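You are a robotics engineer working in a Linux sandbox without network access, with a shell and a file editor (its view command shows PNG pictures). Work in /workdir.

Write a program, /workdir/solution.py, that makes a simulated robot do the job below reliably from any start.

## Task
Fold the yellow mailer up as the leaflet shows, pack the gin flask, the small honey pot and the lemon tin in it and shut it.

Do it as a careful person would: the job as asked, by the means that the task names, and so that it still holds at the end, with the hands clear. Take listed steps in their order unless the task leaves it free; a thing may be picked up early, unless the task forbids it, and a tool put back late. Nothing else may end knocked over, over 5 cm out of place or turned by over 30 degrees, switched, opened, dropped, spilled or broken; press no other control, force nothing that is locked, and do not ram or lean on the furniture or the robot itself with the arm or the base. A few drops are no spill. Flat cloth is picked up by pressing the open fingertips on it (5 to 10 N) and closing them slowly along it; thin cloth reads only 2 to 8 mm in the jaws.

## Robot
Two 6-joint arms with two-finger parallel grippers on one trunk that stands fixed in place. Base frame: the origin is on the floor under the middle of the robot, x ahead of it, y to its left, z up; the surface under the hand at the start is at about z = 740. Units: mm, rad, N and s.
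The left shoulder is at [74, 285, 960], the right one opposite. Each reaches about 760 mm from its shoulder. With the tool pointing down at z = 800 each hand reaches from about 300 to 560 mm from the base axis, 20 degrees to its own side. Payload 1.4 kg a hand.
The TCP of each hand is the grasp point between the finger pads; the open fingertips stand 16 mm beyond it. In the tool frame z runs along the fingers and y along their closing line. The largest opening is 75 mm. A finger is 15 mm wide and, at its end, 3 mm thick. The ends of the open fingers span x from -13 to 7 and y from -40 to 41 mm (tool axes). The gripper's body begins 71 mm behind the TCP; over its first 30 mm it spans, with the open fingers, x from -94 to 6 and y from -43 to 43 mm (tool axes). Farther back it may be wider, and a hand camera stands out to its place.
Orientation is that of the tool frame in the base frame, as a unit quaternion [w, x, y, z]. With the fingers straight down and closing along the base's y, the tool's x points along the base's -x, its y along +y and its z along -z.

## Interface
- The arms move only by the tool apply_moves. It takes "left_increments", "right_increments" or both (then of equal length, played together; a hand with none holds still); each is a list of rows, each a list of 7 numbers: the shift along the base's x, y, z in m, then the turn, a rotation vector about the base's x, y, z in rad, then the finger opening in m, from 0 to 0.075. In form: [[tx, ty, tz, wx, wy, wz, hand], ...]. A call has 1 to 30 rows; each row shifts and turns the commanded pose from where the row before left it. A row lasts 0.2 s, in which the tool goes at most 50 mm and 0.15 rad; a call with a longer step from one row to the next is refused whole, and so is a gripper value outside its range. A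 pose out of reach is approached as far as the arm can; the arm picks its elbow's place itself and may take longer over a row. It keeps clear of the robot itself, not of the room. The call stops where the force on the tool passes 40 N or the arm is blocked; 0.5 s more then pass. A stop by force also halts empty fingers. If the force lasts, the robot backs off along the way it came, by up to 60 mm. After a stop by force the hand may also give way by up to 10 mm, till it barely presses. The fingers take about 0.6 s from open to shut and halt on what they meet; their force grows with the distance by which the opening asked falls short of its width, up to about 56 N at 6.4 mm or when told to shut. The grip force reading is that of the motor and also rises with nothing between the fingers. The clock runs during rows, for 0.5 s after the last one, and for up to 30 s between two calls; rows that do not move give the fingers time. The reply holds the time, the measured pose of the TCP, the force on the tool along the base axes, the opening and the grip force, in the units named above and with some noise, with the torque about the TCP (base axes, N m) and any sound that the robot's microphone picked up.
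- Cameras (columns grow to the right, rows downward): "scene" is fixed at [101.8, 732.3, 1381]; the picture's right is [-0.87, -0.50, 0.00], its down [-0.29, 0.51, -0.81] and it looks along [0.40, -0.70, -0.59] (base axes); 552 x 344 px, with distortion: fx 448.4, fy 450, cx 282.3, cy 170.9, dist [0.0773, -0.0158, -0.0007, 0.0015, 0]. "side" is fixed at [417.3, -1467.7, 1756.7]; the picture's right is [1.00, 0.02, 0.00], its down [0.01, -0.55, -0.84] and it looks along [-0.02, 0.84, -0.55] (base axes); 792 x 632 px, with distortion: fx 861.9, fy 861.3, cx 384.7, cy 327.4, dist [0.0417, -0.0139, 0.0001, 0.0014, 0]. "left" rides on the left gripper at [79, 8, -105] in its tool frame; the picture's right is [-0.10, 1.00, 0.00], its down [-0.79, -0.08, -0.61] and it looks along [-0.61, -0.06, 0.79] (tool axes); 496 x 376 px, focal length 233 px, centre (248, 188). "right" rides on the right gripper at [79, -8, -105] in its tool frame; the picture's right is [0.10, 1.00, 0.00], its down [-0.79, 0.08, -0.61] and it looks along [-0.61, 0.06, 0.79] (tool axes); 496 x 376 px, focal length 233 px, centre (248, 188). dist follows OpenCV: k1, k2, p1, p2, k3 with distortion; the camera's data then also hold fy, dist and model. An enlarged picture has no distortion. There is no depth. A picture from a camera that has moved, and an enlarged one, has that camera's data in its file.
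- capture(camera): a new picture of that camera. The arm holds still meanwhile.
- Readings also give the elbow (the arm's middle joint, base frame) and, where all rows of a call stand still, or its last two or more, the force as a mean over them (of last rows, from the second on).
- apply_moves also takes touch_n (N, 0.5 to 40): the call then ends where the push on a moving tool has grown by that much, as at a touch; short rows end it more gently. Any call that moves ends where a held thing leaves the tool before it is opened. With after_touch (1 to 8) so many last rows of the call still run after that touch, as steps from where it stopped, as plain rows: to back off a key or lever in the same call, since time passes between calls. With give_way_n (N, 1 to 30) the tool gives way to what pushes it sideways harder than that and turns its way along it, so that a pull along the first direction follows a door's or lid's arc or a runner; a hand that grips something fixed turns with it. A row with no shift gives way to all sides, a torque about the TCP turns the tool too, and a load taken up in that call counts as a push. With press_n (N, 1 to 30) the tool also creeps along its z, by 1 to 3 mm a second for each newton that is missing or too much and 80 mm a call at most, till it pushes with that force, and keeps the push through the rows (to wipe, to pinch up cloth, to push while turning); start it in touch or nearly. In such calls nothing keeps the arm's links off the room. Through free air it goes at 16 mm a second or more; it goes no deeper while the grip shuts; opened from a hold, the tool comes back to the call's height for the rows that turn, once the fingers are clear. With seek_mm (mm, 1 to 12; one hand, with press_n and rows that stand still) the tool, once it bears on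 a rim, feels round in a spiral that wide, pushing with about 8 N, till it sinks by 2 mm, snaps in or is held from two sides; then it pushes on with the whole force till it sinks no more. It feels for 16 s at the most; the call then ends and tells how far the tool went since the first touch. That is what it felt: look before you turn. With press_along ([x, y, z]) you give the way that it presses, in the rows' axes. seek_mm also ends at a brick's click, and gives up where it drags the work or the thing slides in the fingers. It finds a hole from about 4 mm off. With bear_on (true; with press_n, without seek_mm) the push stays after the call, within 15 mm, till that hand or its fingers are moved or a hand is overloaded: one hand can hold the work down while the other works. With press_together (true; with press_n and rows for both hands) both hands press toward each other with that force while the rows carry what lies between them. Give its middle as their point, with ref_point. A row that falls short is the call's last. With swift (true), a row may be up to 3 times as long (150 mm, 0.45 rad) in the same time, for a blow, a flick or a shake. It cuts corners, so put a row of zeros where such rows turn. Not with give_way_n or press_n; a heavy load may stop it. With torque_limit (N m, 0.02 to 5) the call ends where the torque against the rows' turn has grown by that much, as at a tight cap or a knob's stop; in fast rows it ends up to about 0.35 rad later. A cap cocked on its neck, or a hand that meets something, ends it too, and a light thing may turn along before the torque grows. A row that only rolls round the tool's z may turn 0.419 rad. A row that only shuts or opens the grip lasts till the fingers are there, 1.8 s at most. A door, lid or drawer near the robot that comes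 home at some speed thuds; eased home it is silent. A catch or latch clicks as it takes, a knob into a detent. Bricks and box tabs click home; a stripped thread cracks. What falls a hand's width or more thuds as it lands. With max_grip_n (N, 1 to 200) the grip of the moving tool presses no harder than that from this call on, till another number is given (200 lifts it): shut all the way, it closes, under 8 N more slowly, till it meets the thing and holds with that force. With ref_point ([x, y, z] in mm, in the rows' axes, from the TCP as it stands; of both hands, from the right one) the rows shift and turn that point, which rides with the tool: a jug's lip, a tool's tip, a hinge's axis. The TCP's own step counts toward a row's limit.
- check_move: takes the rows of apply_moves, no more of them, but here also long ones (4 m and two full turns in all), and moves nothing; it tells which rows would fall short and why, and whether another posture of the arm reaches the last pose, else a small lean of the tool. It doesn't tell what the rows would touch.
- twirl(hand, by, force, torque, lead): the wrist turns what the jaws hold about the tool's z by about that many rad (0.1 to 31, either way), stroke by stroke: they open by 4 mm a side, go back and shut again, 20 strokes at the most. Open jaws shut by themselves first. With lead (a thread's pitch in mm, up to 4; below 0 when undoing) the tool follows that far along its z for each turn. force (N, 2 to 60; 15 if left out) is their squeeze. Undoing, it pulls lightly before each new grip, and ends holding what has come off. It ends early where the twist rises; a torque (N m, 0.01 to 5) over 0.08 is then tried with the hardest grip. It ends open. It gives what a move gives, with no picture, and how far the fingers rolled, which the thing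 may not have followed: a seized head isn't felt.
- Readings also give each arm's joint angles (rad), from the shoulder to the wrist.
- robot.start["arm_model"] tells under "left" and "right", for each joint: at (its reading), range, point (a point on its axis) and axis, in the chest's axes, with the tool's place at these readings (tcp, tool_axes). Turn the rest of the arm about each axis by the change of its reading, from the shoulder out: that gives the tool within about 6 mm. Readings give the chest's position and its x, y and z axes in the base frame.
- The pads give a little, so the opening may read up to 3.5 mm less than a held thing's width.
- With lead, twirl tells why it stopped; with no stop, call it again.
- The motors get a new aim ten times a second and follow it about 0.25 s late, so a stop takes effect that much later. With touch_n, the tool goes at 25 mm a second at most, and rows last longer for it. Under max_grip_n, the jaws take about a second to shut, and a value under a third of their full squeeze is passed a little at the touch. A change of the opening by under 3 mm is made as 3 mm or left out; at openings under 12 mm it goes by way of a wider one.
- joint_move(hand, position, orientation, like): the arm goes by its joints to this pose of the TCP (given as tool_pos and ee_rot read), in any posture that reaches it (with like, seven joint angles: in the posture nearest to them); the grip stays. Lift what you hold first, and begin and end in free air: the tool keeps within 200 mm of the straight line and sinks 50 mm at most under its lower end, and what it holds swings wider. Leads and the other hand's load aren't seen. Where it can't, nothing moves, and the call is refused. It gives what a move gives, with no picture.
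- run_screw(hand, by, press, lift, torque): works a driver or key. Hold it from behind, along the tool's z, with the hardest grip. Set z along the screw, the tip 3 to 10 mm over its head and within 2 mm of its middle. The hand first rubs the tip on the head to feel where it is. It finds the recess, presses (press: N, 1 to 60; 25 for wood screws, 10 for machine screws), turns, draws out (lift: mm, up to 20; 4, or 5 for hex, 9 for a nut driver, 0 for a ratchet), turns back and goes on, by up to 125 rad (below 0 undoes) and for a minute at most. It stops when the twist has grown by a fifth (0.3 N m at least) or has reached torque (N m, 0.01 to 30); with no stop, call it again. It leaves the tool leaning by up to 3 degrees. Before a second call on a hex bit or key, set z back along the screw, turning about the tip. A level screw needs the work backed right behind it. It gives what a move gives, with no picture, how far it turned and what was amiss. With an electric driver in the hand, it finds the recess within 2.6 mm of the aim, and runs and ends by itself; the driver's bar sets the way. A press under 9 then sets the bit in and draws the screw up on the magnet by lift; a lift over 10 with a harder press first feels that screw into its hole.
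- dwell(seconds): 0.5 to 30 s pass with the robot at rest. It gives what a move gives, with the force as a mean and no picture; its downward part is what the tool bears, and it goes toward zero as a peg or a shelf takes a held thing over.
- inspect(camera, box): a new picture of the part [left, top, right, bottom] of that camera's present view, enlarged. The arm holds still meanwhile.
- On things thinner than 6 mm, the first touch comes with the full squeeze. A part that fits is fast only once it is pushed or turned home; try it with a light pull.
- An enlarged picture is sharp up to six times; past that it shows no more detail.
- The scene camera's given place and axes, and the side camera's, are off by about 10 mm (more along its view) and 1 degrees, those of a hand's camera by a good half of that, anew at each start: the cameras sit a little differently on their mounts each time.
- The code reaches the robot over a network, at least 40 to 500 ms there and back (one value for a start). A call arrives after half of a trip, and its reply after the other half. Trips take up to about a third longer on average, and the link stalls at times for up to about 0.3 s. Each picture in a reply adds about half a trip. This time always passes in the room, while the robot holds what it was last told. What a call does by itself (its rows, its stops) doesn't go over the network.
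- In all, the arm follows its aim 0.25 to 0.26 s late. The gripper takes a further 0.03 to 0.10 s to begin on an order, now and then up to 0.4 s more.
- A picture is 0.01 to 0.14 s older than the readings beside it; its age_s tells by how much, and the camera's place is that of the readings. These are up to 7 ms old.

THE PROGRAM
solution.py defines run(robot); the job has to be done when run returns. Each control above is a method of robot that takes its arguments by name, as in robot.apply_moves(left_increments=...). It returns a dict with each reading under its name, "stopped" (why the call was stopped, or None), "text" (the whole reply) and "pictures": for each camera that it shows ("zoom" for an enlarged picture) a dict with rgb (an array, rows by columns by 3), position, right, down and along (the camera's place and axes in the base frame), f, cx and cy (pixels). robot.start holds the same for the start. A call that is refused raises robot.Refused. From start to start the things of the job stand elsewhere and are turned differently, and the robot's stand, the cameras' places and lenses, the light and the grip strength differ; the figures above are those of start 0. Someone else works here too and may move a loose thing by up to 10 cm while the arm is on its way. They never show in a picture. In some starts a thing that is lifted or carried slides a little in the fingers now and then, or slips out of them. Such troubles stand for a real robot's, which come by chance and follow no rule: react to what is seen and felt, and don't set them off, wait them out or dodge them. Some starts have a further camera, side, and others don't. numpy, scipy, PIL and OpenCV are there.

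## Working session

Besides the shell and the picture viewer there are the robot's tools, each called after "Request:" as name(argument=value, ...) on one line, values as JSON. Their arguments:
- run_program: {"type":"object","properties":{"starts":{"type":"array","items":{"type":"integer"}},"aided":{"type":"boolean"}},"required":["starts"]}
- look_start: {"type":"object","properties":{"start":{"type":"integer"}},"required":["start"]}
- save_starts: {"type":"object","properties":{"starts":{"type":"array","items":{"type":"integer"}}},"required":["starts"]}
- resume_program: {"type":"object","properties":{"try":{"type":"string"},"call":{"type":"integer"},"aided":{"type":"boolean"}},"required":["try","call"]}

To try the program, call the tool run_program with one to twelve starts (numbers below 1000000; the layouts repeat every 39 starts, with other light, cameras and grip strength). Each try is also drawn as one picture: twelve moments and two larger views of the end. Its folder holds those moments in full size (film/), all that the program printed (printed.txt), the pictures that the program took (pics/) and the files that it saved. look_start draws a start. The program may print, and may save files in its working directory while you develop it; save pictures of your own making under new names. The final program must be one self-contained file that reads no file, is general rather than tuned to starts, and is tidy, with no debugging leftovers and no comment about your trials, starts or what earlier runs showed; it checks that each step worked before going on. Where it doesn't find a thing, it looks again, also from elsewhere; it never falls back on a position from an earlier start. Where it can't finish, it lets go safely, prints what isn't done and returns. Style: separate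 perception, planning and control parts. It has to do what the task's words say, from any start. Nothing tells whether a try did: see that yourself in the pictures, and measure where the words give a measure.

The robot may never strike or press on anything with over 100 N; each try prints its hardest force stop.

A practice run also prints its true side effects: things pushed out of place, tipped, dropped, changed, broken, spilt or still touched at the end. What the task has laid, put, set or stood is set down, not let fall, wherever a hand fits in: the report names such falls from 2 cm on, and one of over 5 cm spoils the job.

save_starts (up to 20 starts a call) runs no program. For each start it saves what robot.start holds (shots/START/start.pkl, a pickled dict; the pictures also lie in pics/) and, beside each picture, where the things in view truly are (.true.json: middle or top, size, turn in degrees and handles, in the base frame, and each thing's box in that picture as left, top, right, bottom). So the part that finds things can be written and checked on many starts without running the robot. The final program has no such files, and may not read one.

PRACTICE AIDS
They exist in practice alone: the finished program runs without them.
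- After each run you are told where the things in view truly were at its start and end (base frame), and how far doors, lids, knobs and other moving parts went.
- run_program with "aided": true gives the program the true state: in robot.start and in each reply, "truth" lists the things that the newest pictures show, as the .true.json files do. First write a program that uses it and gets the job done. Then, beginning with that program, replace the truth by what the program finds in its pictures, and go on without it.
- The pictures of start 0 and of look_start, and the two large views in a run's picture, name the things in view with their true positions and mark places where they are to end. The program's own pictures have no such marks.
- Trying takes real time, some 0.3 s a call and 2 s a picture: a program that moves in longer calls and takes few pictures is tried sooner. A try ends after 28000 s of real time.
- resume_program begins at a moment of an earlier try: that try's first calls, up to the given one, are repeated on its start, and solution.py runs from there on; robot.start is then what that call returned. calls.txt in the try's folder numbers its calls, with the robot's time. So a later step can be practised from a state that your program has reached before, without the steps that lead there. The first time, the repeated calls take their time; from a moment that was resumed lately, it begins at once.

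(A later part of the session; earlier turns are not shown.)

Request:
run_program(starts=[230,231,232,233,234,235,236,237,238,239,240,241], aided=false)

```text
start 230: the program ran to its end; ended at 2500 s after 996 calls; force stops 1, the hardest at 40 N; side effects: none; picture: runs/163_start230/film.png
truly, at the start (base frame, mm): yellow mailer middle [234.0, -167.0, 742.0], turned -88.0 degrees; gin flask middle [378.0, 203.0, 751.0], turned -49.0 degrees; yellow mailer inside top [238.0, -167.0, 743.0], turned -88.0 degrees; small honey pot middle [451.0, -296.0, 757.0], turned 111.0 degrees; lemon tin middle [462.0, -382.0, 749.0], turned -125.0 degrees; yellow mailer right inner wall middle [241.0, -353.0, 742.0], turned to -0.0 degrees (shut 90.0, open 0.0); yellow mailer left back ear middle [312.0, -50.0, 742.0], turned to 0.0 degrees (shut 90.0, open 0.0); yellow mailer left outer wall middle [230.0, -44.0, 742.0], turned to -0.0 degrees (shut 90.0, open 0.0); yellow mailer left wall top middle [229.0, -12.0, 742.0], turned to -0.0 degrees (shut 90.0, open 0.0); yellow mailer right wall top middle [240.0, -321.0, 742.0], turned to -0.0 degrees (shut 90.0, open 0.0); yellow mailer left inner wall middle [228.0, 20.0, 742.0], turned to -0.0 degrees (shut 90.0, open 0.0); yellow mailer right outer wall middle [239.0, -289.0, 742.0], turned to -0.0 degrees (shut 90.0, open 0.0); yellow mailer right back ear middle [320.0, -277.0, 742.0], turned to -0.0 degrees (shut 90.0, open 0.0); yellow mailer left lid wing middle [396.0, -58.0, 742.0], turned to 0.0 degrees (shut 90.0, open 0.0); yellow mailer left front ear middle [149.0, -56.0, 741.0], turned to 0.0 degrees (shut 90.0, open 0.0); yellow mailer back wall middle [318.0, -164.0, 742.0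], turned to 0.0 degrees (shut 90.0, open 0.0)
truly, at the end (base frame, mm): yellow mailer middle [395.0, -70.0, 741.0], turned -101.0 degrees; gin flask middle [422.0, -52.0, 754.0], turned 171.0 degrees; yellow mailer inside top [399.0, -70.0, 743.0], turned -101.0 degrees; small honey pot middle [376.0, -31.0, 759.0], turned 88.0 degrees; lemon tin middle [380.0, -116.0, 752.0], turned -150.0 degrees; yellow mailer right lid wing middle [422.0, -158.0, 856.0], turned to 92.1 degrees (shut 90.0, open 0.0); yellow mailer left lid wing middle [453.0, 2.0, 856.0], turned to 91.8 degrees (shut 90.0, open 0.0); yellow mailer right wall top middle [378.0, -158.0, 800.0], turned to 82.6 degrees (shut 90.0, open 0.0); yellow mailer tuck flap middle [458.0, -82.0, 926.0], turned to 32.3 degrees (shut 90.0, open 0.0); yellow mailer left wall top middle [412.0, 19.0, 800.0], turned to 82.0 degrees (shut 90.0, open 0.0); yellow mailer right front ear middle [348.0, -153.0, 769.0], turned to 89.5 degrees (shut 90.0, open 0.0); yellow mailer right outer wall middle [378.0, -162.0, 771.0], turned to 89.6 degrees (shut 90.0, open 0.0); yellow mailer right inner wall middle [379.0, -155.0, 772.0], turned to 96.7 degrees (shut 90.0, open 0.0); yellow mailer left front ear middle [382.0, 24.0, 769.0], turned to 89.7 degrees (shut 90.0, open 0.0); yellow mailer right back ear middle [408.0, -164.0, 769.0], turned to 89.5 degrees (shut 90.0, open 0.0); yellow mailer left outer wall middle [413.0, 22.0, 771.0], turned to 89.6 degrees (shut 90.0, open 0.0)
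truly, parts that move: yellow mailer right inner wall turns from 90 (shut) to 0 (open) degrees: -0 at the start, -0 to 112.1 on the way, 96.7 at the end; yellow mailer left back ear turns from 90 (shut) to 0 (open) degrees: 0 at the start, 0 to 172 on the way, 89.5 at the end; yellow mailer left outer wall turns from 90 (shut) to 0 (open) degrees: -0 at the start, -0 to 90.5 on the way, 89.6 at the end; yellow mailer left wall top turns from 90 (shut) to 0 (open) degrees: -0 at the start, -0 to 99.3 on the way, 82 at the end; yellow mailer right wall top turns from 90 (shut) to 0 (open) degrees: -0 at the start, -0 to 98.5 on the way, 82.6 at the end; yellow mailer left inner wall turns from 90 (shut) to 0 (open) degrees: -0 at the start, -0 to 111.2 on the way, 97.2 at the end; yellow mailer right outer wall turns from 90 (shut) to 0 (open) degrees: -0 at the start, -0 to 90.6 on the way, 89.6 at the end; yellow mailer right back ear turns from 90 (shut) to 0 (open) degrees: -0 at the start, -0.1 to 172 on the way, 89.5 at the end
Setback while trying to shut the lid: the right hand has no room.
Setback while trying to shut the lid: the right hand has no room.
Setback while trying to shut the lid: the right hand has no room.
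Setback while trying to shut the lid: the right hand has no room.
Setback while trying to shut the lid: the right hand has no room.
Setback while trying to shut the lid: the right hand has no room.
Setback while trying to shut the lid: the right hand has no room.
Setback while trying to shut the lid: the right hand has no room.
Setback while trying to shut the lid: the right hand has no room.
Setback while trying to shut the lid: the right hand has no room.
Not done: shutting the lid.

start 231: the program ran to its end; ended at 1792 s after 717 calls; force stops 0; side effects: none; picture: runs/163_start231/film.png
truly, at the start (base frame, mm): yellow mailer middle [371.0, 23.0, 741.0], turned 156.0 degrees; gin flask middle [309.0, 296.0, 751.0], turned -167.0 degrees; yellow mailer inside top [370.0, 19.0, 743.0], turned 156.0 degrees; small honey pot middle [376.0, -388.0, 756.0], turned 73.0 degrees; lemon tin middle [468.0, -287.0, 749.0], turned -69.0 degrees; yellow mailer right front ear middle [300.0, 143.0, 741.0], turned to -0.0 degrees (shut 90.0, open 0.0); yellow mailer right outer wall middle [259.0, 72.0, 741.0], turned to -0.0 degrees (shut 90.0, open 0.0); yellow mailer front wall middle [404.0, 99.0, 741.0], turned to 0.0 degrees (shut 90.0, open 0.0); yellow mailer right wall top middle [229.0, 85.0, 741.0], turned to -0.0 degrees (shut 90.0, open 0.0); yellow mailer right inner wall middle [200.0, 98.0, 741.0], turned to -0.0 degrees (shut 90.0, open 0.0); yellow mailer right back ear middle [234.0, -6.0, 741.0], turned to 0.0 degrees (shut 90.0, open 0.0); yellow mailer back wall middle [338.0, -53.0, 741.0], turned to -0.0 degrees (shut 90.0, open 0.0); yellow mailer tuck flap middle [274.0, -199.0, 741.0], turned to -0.0 degrees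 (shut 90.0, open 0.0); yellow mailer left front ear middle [508.0, 52.0, 741.0], turned to -0.0 degrees (shut 90.0, open 0.0); yellow mailer left lid wing middle [399.0, -170.0, 741.0], turned to 0.0 degrees (shut 90.0, open 0.0); yellow mailer lid middle [305.0, -128.0, 741.0], turned to -0.0 degrees (shut 90.0, open 0.0)
truly, at the end (base frame, mm): yellow mailer middle [419.0, -10.0, 741.0], turned -96.0 degrees; gin flask middle [443.0, -2.0, 754.0], turned 174.0 degrees; yellow mailer inside top [423.0, -10.0, 743.0], turned -96.0 degrees; small honey pot middle [397.0, 26.0, 759.0], turned 55.0 degrees; lemon tin middle [400.0, -62.0, 752.0], turned -87.0 degrees; yellow mailer right wall top middle [410.0, -100.0, 800.0], turned to 80.9 degrees (shut 90.0, open 0.0); yellow mailer left wall top middle [429.0, 80.0, 800.0], turned to 83.2 degrees (shut 90.0, open 0.0); yellow mailer right front ear middle [379.0, -96.0, 769.0], turned to 89.5 degrees (shut 90.0, open 0.0); yellow mailer left front ear middle [399.0, 83.0, 769.0], turned to 89.5 degrees (shut 90.0, open 0.0); yellow mailer right lid wing middle [411.0, -91.0, 776.0], turned to 91.1 degrees (shut 90.0, open 0.0); yellow mailer right outer wall middle [409.0, -103.0, 771.0], turned to 89.6 degrees (shut 90.0, open 0.0); yellow mailer right inner wall middle [410.0, -96.0, 772.0], turned to 98.3 degrees (shut 90.0, open 0.0); yellow mailer left lid wing middle [429.0, 71.0, 776.0], turned to 92.1 degrees (shut 90.0, open 0.0); yellow mailer left outer wall middle [429.0, 83.0, 771.0], turned to 89.6 degrees (shut 90.0, open 0.0); yellow mailer left inner wall middle [429.0, 76.0, 772.0], turned to 96.0 degrees (shut 90.0, open 0.0); yellow mailer right back ear middle [439.0, -103.0, 769.0], turned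 to 89.5 degrees (shut 90.0, open 0.0)
truly, parts that move: yellow mailer right front ear turns from 90 (shut) to 0 (open) degrees: -0 at the start, -0 to 172 on the way, 89.5 at the end; yellow mailer right outer wall turns from 90 (shut) to 0 (open) degrees: -0 at the start, -0 to 90.5 on the way, 89.6 at the end; yellow mailer front wall turns from 90 (shut) to 0 (open) degrees: 0 at the start, -1 to 92.5 on the way, 89.2 at the end; yellow mailer right wall top turns from 90 (shut) to 0 (open) degrees: -0 at the start, -0 to 99.5 on the way, 80.9 at the end; yellow mailer right inner wall turns from 90 (shut) to 0 (open) degrees: -0 at the start, -0 to 113.7 on the way, 98.3 at the end; yellow mailer right back ear turns from 90 (shut) to 0 (open) degrees: 0 at the start, 0 to 172 on the way, 89.5 at the end; yellow mailer back wall turns from 90 (shut) to 0 (open) degrees: -0 at the start, -0 to 91.3 on the way, 91.2 at the end; yellow mailer tuck flap turns from 90 (shut) to 0 (open) degrees: -0 at the start, -0 to 117 on the way, 88.2 at the end
The mailer is folded, packed and shut.

start 232: the program ran to its end; ended at 1565 s after 689 calls; force stops 0; side effects: none; picture: runs/163_start232/film.png
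truly, at the start (base frame, mm): yellow mailer middle [403.0, -63.0, 741.0], turned -93.0 degrees; gin flask middle [329.0, 352.0, 751.0], turned -78.0 degrees; yellow mailer inside top [407.0, -63.0, 743.0], turned -93.0 degrees; small honey pot middle [385.0, -358.0, 756.0], turned -152.0 degrees; lemon tin middle [490.0, -364.0, 749.0], turned 41.0 degrees; yellow mailer right front ear middle [315.0, -171.0, 741.0], turned to -0.0 degrees (shut 90.0, open 0.0); yellow mailer right inner wall middle [393.0, -249.0, 741.0], turned to 0.0 degrees (shut 90.0, open 0.0); yellow mailer right wall top middle [394.0, -217.0, 741.0], turned to 0.0 degrees (shut 90.0, open 0.0); yellow mailer right outer wall middle [396.0, -185.0, 741.0], turned to -0.0 degrees (shut 90.0, open 0.0); yellow mailer left front ear middle [329.0, 56.0, 741.0], turned to -0.0 degrees (shut 90.0, open 0.0); yellow mailer front wall middle [321.0, -58.0, 741.0], turned to 0.0 degrees (shut 90.0, open 0.0); yellow mailer left outer wall middle [411.0, 60.0, 741.0], turned to -0.0 degrees (shut 90.0, open 0.0); yellow mailer left wall top middle [412.0, 92.0, 741.0], turned to 0.0 degrees (shut 90.0, open 0.0); yellow mailer right back ear middle [478.0, -181.0, 741.0], turned to 0.0 degrees (shut 90.0, open 0.0); yellow mailer left inner wall middle [414.0, 124.0, 741.0], turned to 0.0 degrees (shut 90.0, open 0.0); yellow mailer left back ear middle [492.0, 46.0, 741.0], turned to 0.0 degrees (shut 90.0, open 0.0)
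truly, at the end (base frame, mm): yellow mailer middle [416.0, 6.0, 741.0], turned -88.0 degrees; gin flask middle [438.0, 20.0, 754.0], turned -180.0 degrees; yellow mailer inside top [420.0, 6.0, 743.0], turned -88.0 degrees; yellow mailer left wall top middle [413.0, 96.0, 800.0], turned to 82.1 degrees (shut 90.0, open 0.0); yellow mailer right wall top middle [419.0, -84.0, 800.0], turned to 82.7 degrees (shut 90.0, open 0.0); yellow mailer left front ear middle [382.0, 95.0, 769.0], turned to 89.5 degrees (shut 90.0, open 0.0); yellow mailer right front ear middle [389.0, -85.0, 769.0], turned to 89.5 degrees (shut 90.0, open 0.0); yellow mailer left lid wing middle [414.0, 87.0, 776.0], turned to 93.9 degrees (shut 90.0, open 0.0); yellow mailer left outer wall middle [413.0, 100.0, 771.0], turned to 89.6 degrees (shut 90.0, open 0.0); yellow mailer left inner wall middle [413.0, 92.0, 772.0], turned to 97.1 degrees (shut 90.0, open 0.0); yellow mailer right lid wing middle [420.0, -75.0, 776.0], turned to 91.6 degrees (shut 90.0, open 0.0); yellow mailer right outer wall middle [419.0, -87.0, 771.0], turned to 89.6 degrees (shut 90.0, open 0.0); yellow mailer right inner wall middle [419.0, -80.0, 772.0], turned to 96.6 degrees (shut 90.0, open 0.0); yellow mailer left back ear middle [443.0, 97.0, 769.0], turned to 89.5 degrees (shut 90.0, open 0.0); yellow mailer lid middle [416.0, 6.0, 797.0], turned to 91.2 degrees (shut 90.0, open 0.0); yellow mailer front wall middle [362.0, 4.0, 770.0], turned to 89.2 degrees (shut 90.0, open 0.0)
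truly, parts that move: yellow mailer right front ear turns from 90 (shut) to 0 (open) degrees: -0 at the start, -0 to 172 on the way, 89.5 at the end; yellow mailer right inner wall turns from 90 (shut) to 0 (open) degrees: 0 at the start, 0 to 105 on the way, 96.6 at the end; yellow mailer right wall top turns from 90 (shut) to 0 (open) degrees: 0 at the start, 0 to 97.9 on the way, 82.7 at the end; yellow mailer right outer wall turns from 90 (shut) to 0 (open) degrees: -0 at the start, -0 to 90.6 on the way, 89.6 at the end; yellow mailer left front ear turns from 90 (shut) to 0 (open) degrees: -0 at the start, -0 to 172 on the way, 89.5 at the end; yellow mailer front wall turns from 90 (shut) to 0 (open) degrees: 0 at the start, 0 to 92.6 on the way, 89.2 at the end; yellow mailer left outer wall turns from 90 (shut) to 0 (open) degrees: -0 at the start, -0 to 90.6 on the way, 89.6 at the end; yellow mailer left wall top turns from 90 (shut) to 0 (open) degrees: 0 at the start, 0 to 99.1 on the way, 82.1 at the end
Setback while trying to pack the flask: the flask does not get down to the floor of the mailer.
The mailer is folded, packed and shut.

start 233: the program ran to its end; ended at 1604 s after 667 calls; force stops 0; side effects: none; picture: runs/163_start233/film.png
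truly, at the start (base frame, mm): yellow mailer middle [339.0, 33.0, 741.0], turned -86.0 degrees; gin flask middle [399.0, 345.0, 751.0], turned 65.0 degrees; yellow mailer inside top [343.0, 34.0, 743.0], turned -86.0 degrees; small honey pot middle [262.0, -262.0, 756.0], turned -39.0 degrees; lemon tin middle [561.0, -165.0, 749.0], turned 61.0 degrees; yellow mailer left wall top middle [328.0, 188.0, 741.0], turned to 0.0 degrees (shut 90.0, open 0.0); yellow mailer left back ear middle [413.0, 152.0, 741.0], turned to 0.0 degrees (shut 90.0, open 0.0); yellow mailer left outer wall middle [331.0, 156.0, 741.0], turned to -0.0 degrees (shut 90.0, open 0.0); yellow mailer left inner wall middle [326.0, 220.0, 741.0], turned to 0.0 degrees (shut 90.0, open 0.0); yellow mailer right inner wall middle [353.0, -153.0, 741.0], turned to 0.0 degrees (shut 90.0, open 0.0); yellow mailer right wall top middle [350.0, -121.0, 741.0], turned to 0.0 degrees (shut 90.0, open 0.0); yellow mailer left lid wing middle [497.0, 148.0, 741.0], turned to 0.0 degrees (shut 90.0, open 0.0); yellow mailer left front ear middle [250.0, 141.0, 741.0], turned to -0.0 degrees (shut 90.0, open 0.0); yellow mailer right front ear middle [266.0, -86.0, 741.0], turned to -0.0 degrees (shut 90.0, open 0.0); yellow mailer right outer wall middle [348.0, -89.0, 741.0], turned to -0.0 degrees (shut 90.0, open 0.0); yellow mailer back wall middle [422.0, 39.0, 741.0], turned to -0.0 degrees (shut 90.0, open 0.0)
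truly, at the end (base frame, mm): yellow mailer middle [409.0, 14.0, 741.0], turned -88.0 degrees; gin flask middle [433.0, -3.0, 754.0], turned 1.0 degrees; yellow mailer inside top [413.0, 15.0, 743.0], turned -88.0 degrees; yellow mailer left wall top middle [406.0, 105.0, 800.0], turned to 82.5 degrees (shut 90.0, open 0.0); yellow mailer right wall top middle [412.0, -76.0, 800.0], turned to 81.0 degrees (shut 90.0, open 0.0); yellow mailer left front ear middle [376.0, 104.0, 769.0], turned to 89.5 degrees (shut 90.0, open 0.0); yellow mailer right front ear middle [381.0, -77.0, 769.0], turned to 89.5 degrees (shut 90.0, open 0.0); yellow mailer left lid wing middle [407.0, 96.0, 776.0], turned to 90.0 degrees (shut 90.0, open 0.0); yellow mailer left outer wall middle [406.0, 108.0, 771.0], turned to 89.6 degrees (shut 90.0, open 0.0); yellow mailer left inner wall middle [406.0, 101.0, 772.0], turned to 96.7 degrees (shut 90.0, open 0.0); yellow mailer right lid wing middle [412.0, -67.0, 776.0], turned to 90.8 degrees (shut 90.0, open 0.0); yellow mailer right outer wall middle [412.0, -79.0, 771.0], turned to 89.6 degrees (shut 90.0, open 0.0); yellow mailer right inner wall middle [412.0, -72.0, 772.0], turned to 98.2 degrees (shut 90.0, open 0.0); yellow mailer left back ear middle [436.0, 105.0, 769.0], turned to 89.5 degrees (shut 90.0, open 0.0); yellow mailer right back ear middle [441.0, -75.0, 769.0], turned to 89.5 degrees (shut 90.0, open 0.0); yellow mailer lid middle [409.0, 14.0, 797.0], turned to 91.5 degrees (shut 90.0, open 0.0)
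truly, parts that move: yellow mailer left wall top turns from 90 (shut) to 0 (open) degrees: 0 at the start, 0 to 98.9 on the way, 82.5 at the end; yellow mailer left back ear turns from 90 (shut) to 0 (open) degrees: 0 at the start, 0 to 172 on the way, 89.5 at the end; yellow mailer left outer wall turns from 90 (shut) to 0 (open) degrees: -0 at the start, -0.1 to 90.5 on the way, 89.6 at the end; yellow mailer left inner wall turns from 90 (shut) to 0 (open) degrees: 0 at the start, 0 to 108.4 on the way, 96.7 at the end; yellow mailer right inner wall turns from 90 (shut) to 0 (open) degrees: 0 at the start, 0 to 104.3 on the way, 98.2 at the end; yellow mailer right wall top turns from 90 (shut) to 0 (open) degrees: 0 at the start, 0 to 92.7 on the way, 81 at the end; yellow mailer left lid wing turns from 90 (shut) to 0 (open) degrees: 0 at the start, -1.4 to 172 on the way, 90 at the end; yellow mailer left front ear turns from 90 (shut) to 0 (open) degrees: -0 at the start, -0 to 172 on the way, 89.5 at the end
Setback while trying to shut the lid: the lid does not go home.
The mailer is folded, packed and shut.

start 234: the program ran to its end; ended at 1681 s after 656 calls; force stops 0; side effects: none; picture: runs/163_start234/film.png
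truly, at the start (base frame, mm): yellow mailer middle [398.0, -63.0, 741.0], turned -98.0 degrees; gin flask middle [425.0, 259.0, 751.0], turned 180.0 degrees; yellow mailer inside top [402.0, -63.0, 743.0], turned -98.0 degrees; small honey pot middle [303.0, -439.0, 756.0], turned 156.0 degrees; lemon tin middle [421.0, -387.0, 749.0], turned 136.0 degrees; yellow mailer left front ear middle [334.0, 62.0, 741.0], turned to -0.0 degrees (shut 90.0, open 0.0); yellow mailer front wall middle [317.0, -50.0, 741.0], turned to 0.0 degrees (shut 90.0, open 0.0); yellow mailer right inner wall middle [371.0, -247.0, 741.0], turned to 0.0 degrees (shut 90.0, open 0.0); yellow mailer right wall top middle [376.0, -216.0, 741.0], turned to 0.0 degrees (shut 90.0, open 0.0); yellow mailer right front ear middle [301.0, -163.0, 741.0], turned to -0.0 degrees (shut 90.0, open 0.0); yellow mailer right outer wall middle [381.0, -184.0, 741.0], turned to -0.0 degrees (shut 90.0, open 0.0); yellow mailer left outer wall middle [416.0, 59.0, 741.0], turned to -0.0 degrees (shut 90.0, open 0.0); yellow mailer left wall top middle [421.0, 91.0, 741.0], turned to 0.0 degrees (shut 90.0, open 0.0); yellow mailer left inner wall middle [426.0, 122.0, 741.0], turned to 0.0 degrees (shut 90.0, open 0.0); yellow mailer right back ear middle [463.0, -187.0, 741.0], turned to 0.0 degrees (shut 90.0, open 0.0); yellow mailer left back ear middle [496.0, 38.0, 741.0], turned to 0.0 degrees (shut 90.0, open 0.0)
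truly, at the end (base frame, mm): yellow mailer middle [407.0, -2.0, 741.0], turned -90.0 degrees; gin flask middle [431.0, 14.0, 754.0], turned -180.0 degrees; yellow mailer inside top [411.0, -2.0, 743.0], turned -90.0 degrees; small honey pot middle [384.0, 32.0, 759.0], turned 144.0 degrees; lemon tin middle [396.0, -49.0, 752.0], turned 120.0 degrees; yellow mailer left wall top middle [407.0, 89.0, 800.0], turned to 82.2 degrees (shut 90.0, open 0.0); yellow mailer right wall top middle [406.0, -92.0, 800.0], turned to 82.0 degrees (shut 90.0, open 0.0); yellow mailer left front ear middle [377.0, 89.0, 769.0], turned to 89.5 degrees (shut 90.0, open 0.0); yellow mailer right front ear middle [375.0, -91.0, 769.0], turned to 89.5 degrees (shut 90.0, open 0.0); yellow mailer left lid wing middle [408.0, 79.0, 776.0], turned to 92.8 degrees (shut 90.0, open 0.0); yellow mailer left outer wall middle [407.0, 92.0, 771.0], turned to 89.6 degrees (shut 90.0, open 0.0); yellow mailer right lid wing middle [407.0, -82.0, 776.0], turned to 93.4 degrees (shut 90.0, open 0.0); yellow mailer left inner wall middle [407.0, 85.0, 772.0], turned to 97.1 degrees (shut 90.0, open 0.0); yellow mailer right outer wall middle [406.0, -95.0, 771.0], turned to 89.6 degrees (shut 90.0, open 0.0); yellow mailer right inner wall middle [406.0, -88.0, 772.0], turned to 97.2 degrees (shut 90.0, open 0.0); yellow mailer left back ear middle [437.0, 88.0, 769.0], turned to 89.5 degrees (shut 90.0, open 0.0)
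truly, parts that move: yellow mailer left front ear turns from 90 (shut) to 0 (open) degrees: -0 at the start, -0 to 172 on the way, 89.5 at the end; yellow mailer front wall turns from 90 (shut) to 0 (open) degrees: 0 at the start, 0 to 92.5 on the way, 89.3 at the end; yellow mailer right inner wall turns from 90 (shut) to 0 (open) degrees: 0 at the start, 0 to 107.1 on the way, 97.2 at the end; yellow mailer right wall top turns from 90 (shut) to 0 (open) degrees: 0 at the start, 0 to 99.1 on the way, 82 at the end; yellow mailer right front ear turns from 90 (shut) to 0 (open) degrees: -0 at the start, -0 to 172 on the way, 89.5 at the end; yellow mailer right outer wall turns from 90 (shut) to 0 (open) degrees: -0 at the start, -0 to 90.5 on the way, 89.6 at the end; yellow mailer left outer wall turns from 90 (shut) to 0 (open) degrees: -0 at the start, -0 to 90.5 on the way, 89.6 at the end; yellow mailer left wall top turns from 90 (shut) to 0 (open) degrees: 0 at the start, 0 to 99.2 on the way, 82.2 at the end
The mailer is folded, packed and shut.

start 235: the program ran to its end; ended at 1451 s after 635 calls; force stops 0; side effects: none; picture: runs/163_start235/film.png
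truly, at the start (base frame, mm): yellow mailer middle [367.0, -8.0, 741.0], turned -72.0 degrees; gin flask middle [357.0, 418.0, 751.0], turned -175.0 degrees; yellow mailer inside top [371.0, -7.0, 743.0], turned -72.0 degrees; small honey pot middle [506.0, -270.0, 756.0], turned 35.0 degrees; lemon tin middle [581.0, -136.0, 749.0], turned -76.0 degrees; yellow mailer left wall top middle [319.0, 139.0, 741.0], turned to 0.0 degrees (shut 90.0, open 0.0); yellow mailer left inner wall middle [310.0, 169.0, 741.0], turned to 0.0 degrees (shut 90.0, open 0.0); yellow mailer left outer wall middle [329.0, 108.0, 741.0], turned to -0.0 degrees (shut 90.0, open 0.0); yellow mailer left front ear middle [255.0, 74.0, 741.0], turned to -0.0 degrees (shut 90.0, open 0.0); yellow mailer left back ear middle [410.0, 125.0, 741.0], turned to 0.0 degrees (shut 90.0, open 0.0); yellow mailer right front ear middle [325.0, -142.0, 741.0], turned to -0.0 degrees (shut 90.0, open 0.0); yellow mailer front wall middle [289.0, -34.0, 741.0], turned to 0.0 degrees (shut 90.0, open 0.0); yellow mailer left lid wing middle [492.0, 141.0, 741.0], turned to 0.0 degrees (shut 90.0, open 0.0); yellow mailer back wall middle [447.0, 17.0, 741.0], turned to -0.0 degrees (shut 90.0, open 0.0); yellow mailer right outer wall middle [405.0, -125.0, 741.0], turned to -0.0 degrees (shut 90.0, open 0.0); yellow mailer right wall top middle [415.0, -156.0, 741.0], turned to 0.0 degrees (shut 90.0, open 0.0)
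truly, at the end (base frame, mm): yellow mailer middle [401.0, -1.0, 741.0], turned -93.0 degrees; gin flask middle [425.0, 10.0, 754.0], turned 178.0 degrees; yellow mailer inside top [405.0, -1.0, 743.0], turned -93.0 degrees; small honey pot middle [378.0, 35.0, 759.0], turned 19.0 degrees; lemon tin middle [386.0, -51.0, 752.0], turned -92.0 degrees; yellow mailer right wall top middle [397.0, -91.0, 800.0], turned to 82.5 degrees (shut 90.0, open 0.0); yellow mailer left wall top middle [405.0, 89.0, 800.0], turned to 80.8 degrees (shut 90.0, open 0.0); yellow mailer left front ear middle [374.0, 90.0, 769.0], turned to 89.5 degrees (shut 90.0, open 0.0); yellow mailer right front ear middle [366.0, -90.0, 769.0], turned to 89.5 degrees (shut 90.0, open 0.0); yellow mailer right lid wing middle [398.0, -83.0, 776.0], turned to 91.8 degrees (shut 90.0, open 0.0); yellow mailer right outer wall middle [397.0, -95.0, 771.0], turned to 89.6 degrees (shut 90.0, open 0.0); yellow mailer left lid wing middle [405.0, 80.0, 776.0], turned to 92.9 degrees (shut 90.0, open 0.0); yellow mailer right inner wall middle [397.0, -88.0, 772.0], turned to 96.7 degrees (shut 90.0, open 0.0); yellow mailer left outer wall middle [405.0, 92.0, 771.0], turned to 89.6 degrees (shut 90.0, open 0.0); yellow mailer left inner wall middle [405.0, 85.0, 772.0], turned to 98.4 degrees (shut 90.0, open 0.0); yellow mailer right back ear middle [426.0, -93.0, 769.0], turned to 89.5 degrees (shut 90.0, open 0.0)
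truly, parts that move: yellow mailer left wall top turns from 90 (shut) to 0 (open) degrees: 0 at the start, 0 to 98.2 on the way, 80.8 at the end; yellow mailer left inner wall turns from 90 (shut) to 0 (open) degrees: 0 at the start, 0 to 109.6 on the way, 98.4 at the end; yellow mailer left outer wall turns from 90 (shut) to 0 (open) degrees: -0 at the start, -0.1 to 90.5 on the way, 89.6 at the end; yellow mailer left front ear turns from 90 (shut) to 0 (open) degrees: -0 at the start, -0 to 172 on the way, 89.5 at the end; yellow mailer left back ear turns from 90 (shut) to 0 (open) degrees: 0 at the start, 0 to 172 on the way, 89.5 at the end; yellow mailer right front ear turns from 90 (shut) to 0 (open) degrees: -0 at the start, -0 to 172 on the way, 89.5 at the end; yellow mailer front wall turns from 90 (shut) to 0 (open) degrees: 0 at the start, 0 to 92.5 on the way, 89.2 at the end; yellow mailer left lid wing turns from 90 (shut) to 0 (open) degrees: 0 at the start, -1.2 to 172 on the way, 92.9 at the end
The mailer is folded, packed and shut.

start 236: the program ran to its end; ended at 1803 s after 748 calls; force stops 0; side effects: none; picture: runs/163_start236/film.png
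truly, at the start (base frame, mm): yellow mailer middle [287.0, -20.0, 741.0], turned -83.0 degrees; gin flask middle [414.0, 304.0, 751.0], turned -98.0 degrees; yellow mailer inside top [291.0, -19.0, 743.0], turned -83.0 degrees; small honey pot middle [298.0, -332.0, 756.0], turned 17.0 degrees; lemon tin middle [546.0, -157.0, 749.0], turned -135.0 degrees; yellow mailer left outer wall middle [272.0, 102.0, 741.0], turned to -0.0 degrees (shut 90.0, open 0.0); yellow mailer left wall top middle [268.0, 134.0, 741.0], turned to 0.0 degrees (shut 90.0, open 0.0); yellow mailer left back ear middle [354.0, 103.0, 741.0], turned to 0.0 degrees (shut 90.0, open 0.0); yellow mailer left inner wall middle [264.0, 165.0, 741.0], turned to 0.0 degrees (shut 90.0, open 0.0); yellow mailer right inner wall middle [309.0, -205.0, 741.0], turned to 0.0 degrees (shut 90.0, open 0.0); yellow mailer right wall top middle [305.0, -174.0, 741.0], turned to 0.0 degrees (shut 90.0, open 0.0); yellow mailer right outer wall middle [301.0, -142.0, 741.0], turned to -0.0 degrees (shut 90.0, open 0.0); yellow mailer left front ear middle [192.0, 83.0, 741.0], turned to -0.0 degrees (shut 90.0, open 0.0); yellow mailer left lid wing middle [438.0, 102.0, 741.0], turned to 0.0 degrees (shut 90.0, open 0.0); yellow mailer back wall middle [369.0, -10.0, 741.0], turned to -0.0 degrees (shut 90.0, open 0.0); yellow mailer right back ear middle [381.0, -123.0, 741.0], turned to 0.0 degrees (shut 90.0, open 0.0)
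truly, at the end (base frame, mm): yellow mailer middle [398.0, -9.0, 741.0], turned -95.0 degrees; gin flask middle [423.0, 2.0, 754.0], turned 176.0 degrees; yellow mailer inside top [402.0, -9.0, 743.0], turned -95.0 degrees; small honey pot middle [376.0, 28.0, 759.0], turned -31.0 degrees; lemon tin middle [384.0, -56.0, 752.0], turned -153.0 degrees; yellow mailer right wall top middle [391.0, -99.0, 800.0], turned to 79.4 degrees (shut 90.0, open 0.0); yellow mailer left wall top middle [405.0, 81.0, 800.0], turned to 81.7 degrees (shut 90.0, open 0.0); yellow mailer right front ear middle [360.0, -96.0, 769.0], turned to 89.5 degrees (shut 90.0, open 0.0); yellow mailer right outer wall middle [391.0, -102.0, 771.0], turned to 89.6 degrees (shut 90.0, open 0.0); yellow mailer right lid wing middle [392.0, -90.0, 776.0], turned to 92.0 degrees (shut 90.0, open 0.0); yellow mailer left lid wing middle [405.0, 72.0, 776.0], turned to 92.5 degrees (shut 90.0, open 0.0); yellow mailer left outer wall middle [406.0, 85.0, 771.0], turned to 89.6 degrees (shut 90.0, open 0.0); yellow mailer right inner wall middle [391.0, -95.0, 772.0], turned to 99.8 degrees (shut 90.0, open 0.0); yellow mailer left inner wall middle [405.0, 78.0, 772.0], turned to 97.5 degrees (shut 90.0, open 0.0); yellow mailer right back ear middle [421.0, -101.0, 769.0], turned to 89.5 degrees (shut 90.0, open 0.0); yellow mailer left back ear middle [435.0, 79.0, 769.0], turned to 89.5 degrees (shut 90.0, open 0.0)
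truly, parts that move: yellow mailer left outer wall turns from 90 (shut) to 0 (open) degrees: -0 at the start, -0.1 to 90.5 on the way, 89.6 at the end; yellow mailer left wall top turns from 90 (shut) to 0 (open) degrees: 0 at the start, 0 to 98.7 on the way, 81.7 at the end; yellow mailer left back ear turns from 90 (shut) to 0 (open) degrees: 0 at the start, 0 to 172 on the way, 89.5 at the end; yellow mailer left inner wall turns from 90 (shut) to 0 (open) degrees: 0 at the start, 0 to 111.5 on the way, 97.5 at the end; yellow mailer right inner wall turns from 90 (shut) to 0 (open) degrees: 0 at the start, -1.2 to 112.2 on the way, 99.8 at the end; yellow mailer right wall top turns from 90 (shut) to 0 (open) degrees: 0 at the start, -0.8 to 92.5 on the way, 79.4 at the end; yellow mailer right outer wall turns from 90 (shut) to 0 (open) degrees: -0 at the start, -0.1 to 90.5 on the way, 89.6 at the end; yellow mailer left front ear turns from 90 (shut) to 0 (open) degrees: -0 at the start, -0 to 172 on the way, 89.5 at the end
The mailer is folded, packed and shut.

start 237: the program ran to its end; ended at 1843 s after 757 calls; force stops 1, the hardest at 40 N; side effects: none; picture: runs/163_start237/film.png
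truly, at the start (base frame, mm): yellow mailer middle [313.0, -54.0, 741.0], turned -86.0 degrees; gin flask middle [350.0, 309.0, 751.0], turned -67.0 degrees; yellow mailer inside top [317.0, -54.0, 743.0], turned -86.0 degrees; small honey pot middle [252.0, -378.0, 756.0], turned 10.0 degrees; lemon tin middle [386.0, -423.0, 749.0], turned 128.0 degrees; yellow mailer right inner wall middle [325.0, -241.0, 741.0], turned to 0.0 degrees (shut 90.0, open 0.0); yellow mailer right wall top middle [323.0, -209.0, 741.0], turned to 0.0 degrees (shut 90.0, open 0.0); yellow mailer left outer wall middle [305.0, 68.0, 741.0], turned to -0.0 degrees (shut 90.0, open 0.0); yellow mailer left front ear middle [224.0, 54.0, 741.0], turned to -0.0 degrees (shut 90.0, open 0.0); yellow mailer right outer wall middle [321.0, -177.0, 741.0], turned to -0.0 degrees (shut 90.0, open 0.0); yellow mailer left wall top middle [303.0, 100.0, 741.0], turned to 0.0 degrees (shut 90.0, open 0.0); yellow mailer right front ear middle [239.0, -173.0, 741.0], turned to -0.0 degrees (shut 90.0, open 0.0); yellow mailer left inner wall middle [301.0, 132.0, 741.0], turned to 0.0 degrees (shut 90.0, open 0.0); yellow mailer front wall middle [230.0, -60.0, 741.0], turned to 0.0 degrees (shut 90.0, open 0.0); yellow mailer right back ear middle [402.0, -162.0, 741.0], turned to 0.0 degrees (shut 90.0, open 0.0); yellow mailer left back ear middle [387.0, 64.0, 741.0], turned to 0.0 degrees (shut 90.0, open 0.0)
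truly, at the end (base frame, mm): yellow mailer middle [414.0, -2.0, 741.0], turned -90.0 degrees; gin flask middle [437.0, 10.0, 754.0], turned 179.0 degrees; yellow mailer inside top [418.0, -2.0, 743.0], turned -90.0 degrees; small honey pot middle [389.0, 33.0, 759.0], turned -34.0 degrees; lemon tin middle [399.0, -49.0, 752.0], turned 112.0 degrees; yellow mailer left wall top middle [414.0, 88.0, 800.0], turned to 79.1 degrees (shut 90.0, open 0.0); yellow mailer right wall top middle [414.0, -92.0, 800.0], turned to 79.3 degrees (shut 90.0, open 0.0); yellow mailer left front ear middle [384.0, 88.0, 769.0], turned to 89.5 degrees (shut 90.0, open 0.0); yellow mailer right front ear middle [383.0, -92.0, 769.0], turned to 89.5 degrees (shut 90.0, open 0.0); yellow mailer left lid wing middle [415.0, 79.0, 776.0], turned to 93.2 degrees (shut 90.0, open 0.0); yellow mailer left outer wall middle [414.0, 91.0, 771.0], turned to 89.6 degrees (shut 90.0, open 0.0); yellow mailer left inner wall middle [414.0, 84.0, 772.0], turned to 100.1 degrees (shut 90.0, open 0.0); yellow mailer right lid wing middle [415.0, -83.0, 776.0], turned to 92.3 degrees (shut 90.0, open 0.0); yellow mailer right outer wall middle [414.0, -96.0, 771.0], turned to 89.6 degrees (shut 90.0, open 0.0); yellow mailer right inner wall middle [414.0, -89.0, 772.0], turned to 99.8 degrees (shut 90.0, open 0.0); yellow mailer left back ear middle [444.0, 88.0, 769.0], turned to 89.5 degrees (shut 90.0, open 0.0)
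truly, parts that move: yellow mailer right inner wall turns from 90 (shut) to 0 (open) degrees: 0 at the start, 0 to 112.2 on the way, 99.8 at the end; yellow mailer right wall top turns from 90 (shut) to 0 (open) degrees: 0 at the start, 0 to 98.5 on the way, 79.3 at the end; yellow mailer left outer wall turns from 90 (shut) to 0 (open) degrees: -0 at the start, -0.2 to 90.5 on the way, 89.6 at the end; yellow mailer left front ear turns from 90 (shut) to 0 (open) degrees: -0 at the start, -0 to 172 on the way, 89.5 at the end; yellow mailer right outer wall turns from 90 (shut) to 0 (open) degrees: -0 at the start, -0.1 to 90.5 on the way, 89.6 at the end; yellow mailer left wall top turns from 90 (shut) to 0 (open) degrees: 0 at the start, 0 to 90 on the way, 79.1 at the end; yellow mailer right front ear turns from 90 (shut) to 0 (open) degrees: -0 at the start, -0 to 172 on the way, 89.5 at the end; yellow mailer left inner wall turns from 90 (shut) to 0 (open) degrees: 0 at the start, -0.7 to 112.4 on the way, 100.1 at the end
Setback while trying to lock the first side: the left hand cannot reach.
Setback while trying to lock the first side: the right hand cannot reach.
The mailer is folded, packed and shut.

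start 238: the program ran to its end; ended at 1805 s after 710 calls; force stops 0; side effects: none; picture: runs/163_start238/film.png
truly, at the start (base frame, mm): yellow mailer middle [461.0, -142.0, 741.0], turned -77.0 degrees; gin flask middle [354.0, 108.0, 751.0], turned -19.0 degrees; yellow mailer inside top [465.0, -141.0, 743.0], turned -77.0 degrees; small honey pot middle [589.0, -407.0, 756.0], turned 69.0 degrees; lemon tin middle [344.0, -404.0, 749.0], turned -134.0 degrees; yellow mailer left front ear middle [355.0, -50.0, 741.0], turned to -0.0 degrees (shut 90.0, open 0.0); yellow mailer right front ear middle [407.0, -271.0, 741.0], turned to -0.0 degrees (shut 90.0, open 0.0); yellow mailer left inner wall middle [418.0, 40.0, 741.0], turned to 0.0 degrees (shut 90.0, open 0.0); yellow mailer left wall top middle [425.0, 9.0, 741.0], turned to 0.0 degrees (shut 90.0, open 0.0); yellow mailer left outer wall middle [432.0, -22.0, 741.0], turned to -0.0 degrees (shut 90.0, open 0.0); yellow mailer right inner wall middle [504.0, -323.0, 741.0], turned to 0.0 degrees (shut 90.0, open 0.0); yellow mailer right wall top middle [496.0, -292.0, 741.0], turned to 0.0 degrees (shut 90.0, open 0.0); yellow mailer right outer wall middle [489.0, -261.0, 741.0], turned to -0.0 degrees (shut 90.0, open 0.0); yellow mailer front wall middle [380.0, -161.0, 741.0], turned to 0.0 degrees (shut 90.0, open 0.0); yellow mailer left back ear middle [514.0, -12.0, 741.0], turned to 0.0 degrees (shut 90.0, open 0.0); yellow mailer right back ear middle [566.0, -233.0, 741.0], turned to 0.0 degrees (shut 90.0, open 0.0)
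truly, at the end (base frame, mm): yellow mailer middle [412.0, 4.0, 741.0], turned -92.0 degrees; gin flask middle [437.0, 16.0, 754.0], turned 178.0 degrees; yellow mailer inside top [416.0, 4.0, 743.0], turned -92.0 degrees; small honey pot middle [390.0, 42.0, 759.0], turned 51.0 degrees; lemon tin middle [398.0, -44.0, 752.0], turned -153.0 degrees; yellow mailer right wall top middle [409.0, -86.0, 800.0], turned to 82.9 degrees (shut 90.0, open 0.0); yellow mailer left wall top middle [416.0, 95.0, 800.0], turned to 82.0 degrees (shut 90.0, open 0.0); yellow mailer left front ear middle [385.0, 96.0, 769.0], turned to 89.5 degrees (shut 90.0, open 0.0); yellow mailer right front ear middle [378.0, -85.0, 769.0], turned to 89.5 degrees (shut 90.0, open 0.0); yellow mailer right lid wing middle [410.0, -77.0, 776.0], turned to 90.8 degrees (shut 90.0, open 0.0); yellow mailer right outer wall middle [409.0, -89.0, 771.0], turned to 89.6 degrees (shut 90.0, open 0.0); yellow mailer left lid wing middle [416.0, 85.0, 776.0], turned to 93.8 degrees (shut 90.0, open 0.0); yellow mailer left outer wall middle [416.0, 98.0, 771.0], turned to 89.6 degrees (shut 90.0, open 0.0); yellow mailer left inner wall middle [415.0, 91.0, 772.0], turned to 97.3 degrees (shut 90.0, open 0.0); yellow mailer right inner wall middle [409.0, -82.0, 772.0], turned to 96.4 degrees (shut 90.0, open 0.0); yellow mailer right back ear middle [439.0, -87.0, 769.0], turned to 89.5 degrees (shut 90.0, open 0.0)
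truly, parts that move: yellow mailer left front ear turns from 90 (shut) to 0 (open) degrees: -0 at the start, -0 to 172 on the way, 89.5 at the end; yellow mailer right front ear turns from 90 (shut) to 0 (open) degrees: -0 at the start, -0 to 172 on the way, 89.5 at the end; yellow mailer left inner wall turns from 90 (shut) to 0 (open) degrees: 0 at the start, 0 to 106.3 on the way, 97.3 at the end; yellow mailer left wall top turns from 90 (shut) to 0 (open) degrees: 0 at the start, 0 to 99.4 on the way, 82 at the end; yellow mailer left outer wall turns from 90 (shut) to 0 (open) degrees: -0 at the start, -0.1 to 90.5 on the way, 89.6 at the end; yellow mailer right inner wall turns from 90 (shut) to 0 (open) degrees: 0 at the start, -0.1 to 106 on the way, 96.4 at the end; yellow mailer right wall top turns from 90 (shut) to 0 (open) degrees: 0 at the start, -0.1 to 99.6 on the way, 82.9 at the end; yellow mailer right outer wall turns from 90 (shut) to 0 (open) degrees: -0 at the start, -0 to 90.5 on the way, 89.6 at the end
Setback while trying to crease the ears and flaps: a move would meet the limit of reach of its left hand.
Setback while trying to crease the ears and flaps: a move would meet the limit of reach of its left hand.
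Setback while trying to pack the flask: stopped in row 13 (left hand): the held thing left the tool; the commanded pose is now the measured one.
The mailer is folded, packed and shut.

start 239: the program ran to its end; ended at 1650 s after 730 calls; force stops 0; side effects: none; picture: runs/163_start239/film.png
truly, at the start (base frame, mm): yellow mailer middle [391.0, -113.0, 741.0], turned -73.0 degrees; gin flask middle [308.0, 240.0, 751.0], turned 102.0 degrees; yellow mailer inside top [395.0, -111.0, 743.0], turned -73.0 degrees; small honey pot middle [253.0, -370.0, 756.0], turned -145.0 degrees; lemon tin middle [322.0, -481.0, 749.0], turned 105.0 degrees; yellow mailer right front ear middle [345.0, -245.0, 741.0], turned to -0.0 degrees (shut 90.0, open 0.0); yellow mailer right inner wall middle [444.0, -291.0, 741.0], turned to 0.0 degrees (shut 90.0, open 0.0); yellow mailer right wall top middle [435.0, -261.0, 741.0], turned to 0.0 degrees (shut 90.0, open 0.0); yellow mailer right outer wall middle [426.0, -230.0, 741.0], turned to -0.0 degrees (shut 90.0, open 0.0); box leaflet middle [620.0, 309.0, 873.0], turned -92.0 degrees; yellow mailer front wall middle [312.0, -136.0, 741.0], turned to 0.0 degrees (shut 90.0, open 0.0); yellow mailer left inner wall middle [338.0, 66.0, 741.0], turned to 0.0 degrees (shut 90.0, open 0.0); yellow mailer right back ear middle [502.0, -198.0, 741.0], turned to 0.0 degrees (shut 90.0, open 0.0); yellow mailer left wall top middle [347.0, 36.0, 741.0], turned to 0.0 degrees (shut 90.0, open 0.0); yellow mailer left front ear middle [281.0, -27.0, 741.0], turned to -0.0 degrees (shut 90.0, open 0.0); yellow mailer back wall middle [471.0, -89.0, 741.0], turned to -0.0 degrees (shut 90.0, open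 0.0)
truly, at the end (base frame, mm): yellow mailer middle [419.0, -4.0, 741.0], turned -94.0 degrees; gin flask middle [443.0, -19.0, 754.0], turned -4.0 degrees; yellow mailer inside top [423.0, -4.0, 743.0], turned -94.0 degrees; small honey pot middle [393.0, -39.0, 759.0], turned 167.0 degrees; lemon tin middle [410.0, 43.0, 752.0], turned 87.0 degrees; yellow mailer right wall top middle [413.0, -94.0, 800.0], turned to 83.9 degrees (shut 90.0, open 0.0); yellow mailer left wall top middle [424.0, 86.0, 800.0], turned to 81.6 degrees (shut 90.0, open 0.0); yellow mailer left front ear middle [394.0, 88.0, 769.0], turned to 89.5 degrees (shut 90.0, open 0.0); yellow mailer right front ear middle [382.0, -92.0, 769.0], turned to 89.5 degrees (shut 90.0, open 0.0); yellow mailer left lid wing middle [425.0, 77.0, 776.0], turned to 92.0 degrees (shut 90.0, open 0.0); yellow mailer right lid wing middle [414.0, -85.0, 776.0], turned to 91.4 degrees (shut 90.0, open 0.0); yellow mailer right outer wall middle [413.0, -97.0, 771.0], turned to 89.5 degrees (shut 90.0, open 0.0); yellow mailer left outer wall middle [425.0, 89.0, 771.0], turned to 89.6 degrees (shut 90.0, open 0.0); yellow mailer left inner wall middle [424.0, 82.0, 772.0], turned to 97.6 degrees (shut 90.0, open 0.0); yellow mailer right inner wall middle [413.0, -90.0, 772.0], turned to 95.4 degrees (shut 90.0, open 0.0); yellow mailer right back ear middle [442.0, -96.0, 769.0], turned to 89.5 degrees (shut 90.0, open 0.0)
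truly, parts that move: yellow mailer right front ear turns from 90 (shut) to 0 (open) degrees: -0 at the start, -0 to 172 on the way, 89.5 at the end; yellow mailer right inner wall turns from 90 (shut) to 0 (open) degrees: 0 at the start, 0 to 105.6 on the way, 95.4 at the end; yellow mailer right wall top turns from 90 (shut) to 0 (open) degrees: 0 at the start, 0 to 99.3 on the way, 83.9 at the end; yellow mailer right outer wall turns from 90 (shut) to 0 (open) degrees: -0 at the start, -0.2 to 90.5 on the way, 89.5 at the end; yellow mailer front wall turns from 90 (shut) to 0 (open) degrees: 0 at the start, -0.5 to 92.5 on the way, 89.3 at the end; yellow mailer left inner wall turns from 90 (shut) to 0 (open) degrees: 0 at the start, 0 to 106.4 on the way, 97.6 at the end; yellow mailer right back ear turns from 90 (shut) to 0 (open) degrees: 0 at the start, 0 to 172 on the way, 89.5 at the end; yellow mailer left wall top turns from 90 (shut) to 0 (open) degrees: 0 at the start, 0 to 99.1 on the way, 81.6 at the end
The mailer is folded, packed and shut.

start 240: the program ran to its end; ended at 1732 s after 741 calls; force stops 0; side effects: none; picture: runs/163_start240/film.png
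truly, at the start (base frame, mm): yellow mailer middle [270.0, -53.0, 741.0], turned -105.0 degrees; gin flask middle [254.0, 336.0, 751.0], turned 137.0 degrees; yellow mailer inside top [274.0, -54.0, 743.0], turned -105.0 degrees; small honey pot middle [241.0, -408.0, 756.0], turned -35.0 degrees; lemon tin middle [372.0, -299.0, 749.0], turned -60.0 degrees; yellow mailer left outer wall middle [301.0, 65.0, 741.0], turned to -0.0 degrees (shut 90.0, open 0.0); yellow mailer left front ear middle [220.0, 78.0, 741.0], turned to -0.0 degrees (shut 90.0, open 0.0); yellow mailer left wall top middle [310.0, 97.0, 741.0], turned to 0.0 degrees (shut 90.0, open 0.0); yellow mailer right back ear middle [319.0, -184.0, 741.0], turned to 0.0 degrees (shut 90.0, open 0.0); yellow mailer right lid wing middle [402.0, -195.0, 741.0], turned to 0.0 degrees (shut 90.0, open 0.0); yellow mailer right inner wall middle [221.0, -233.0, 741.0], turned to 0.0 degrees (shut 90.0, open 0.0); yellow mailer left back ear middle [378.0, 36.0, 741.0], turned to 0.0 degrees (shut 90.0, open 0.0); yellow mailer front wall middle [190.0, -32.0, 741.0], turned to 0.0 degrees (shut 90.0, open 0.0); yellow mailer left inner wall middle [318.0, 127.0, 741.0], turned to 0.0 degrees (shut 90.0, open 0.0); yellow mailer right wall top middle [230.0, -202.0, 741.0], turned to 0.0 degrees (shut 90.0, open 0.0); yellow mailer back wall middle [350.0, -74.0, 741.0], turned to -0.0 degrees (shut 90.0, open 0.0)
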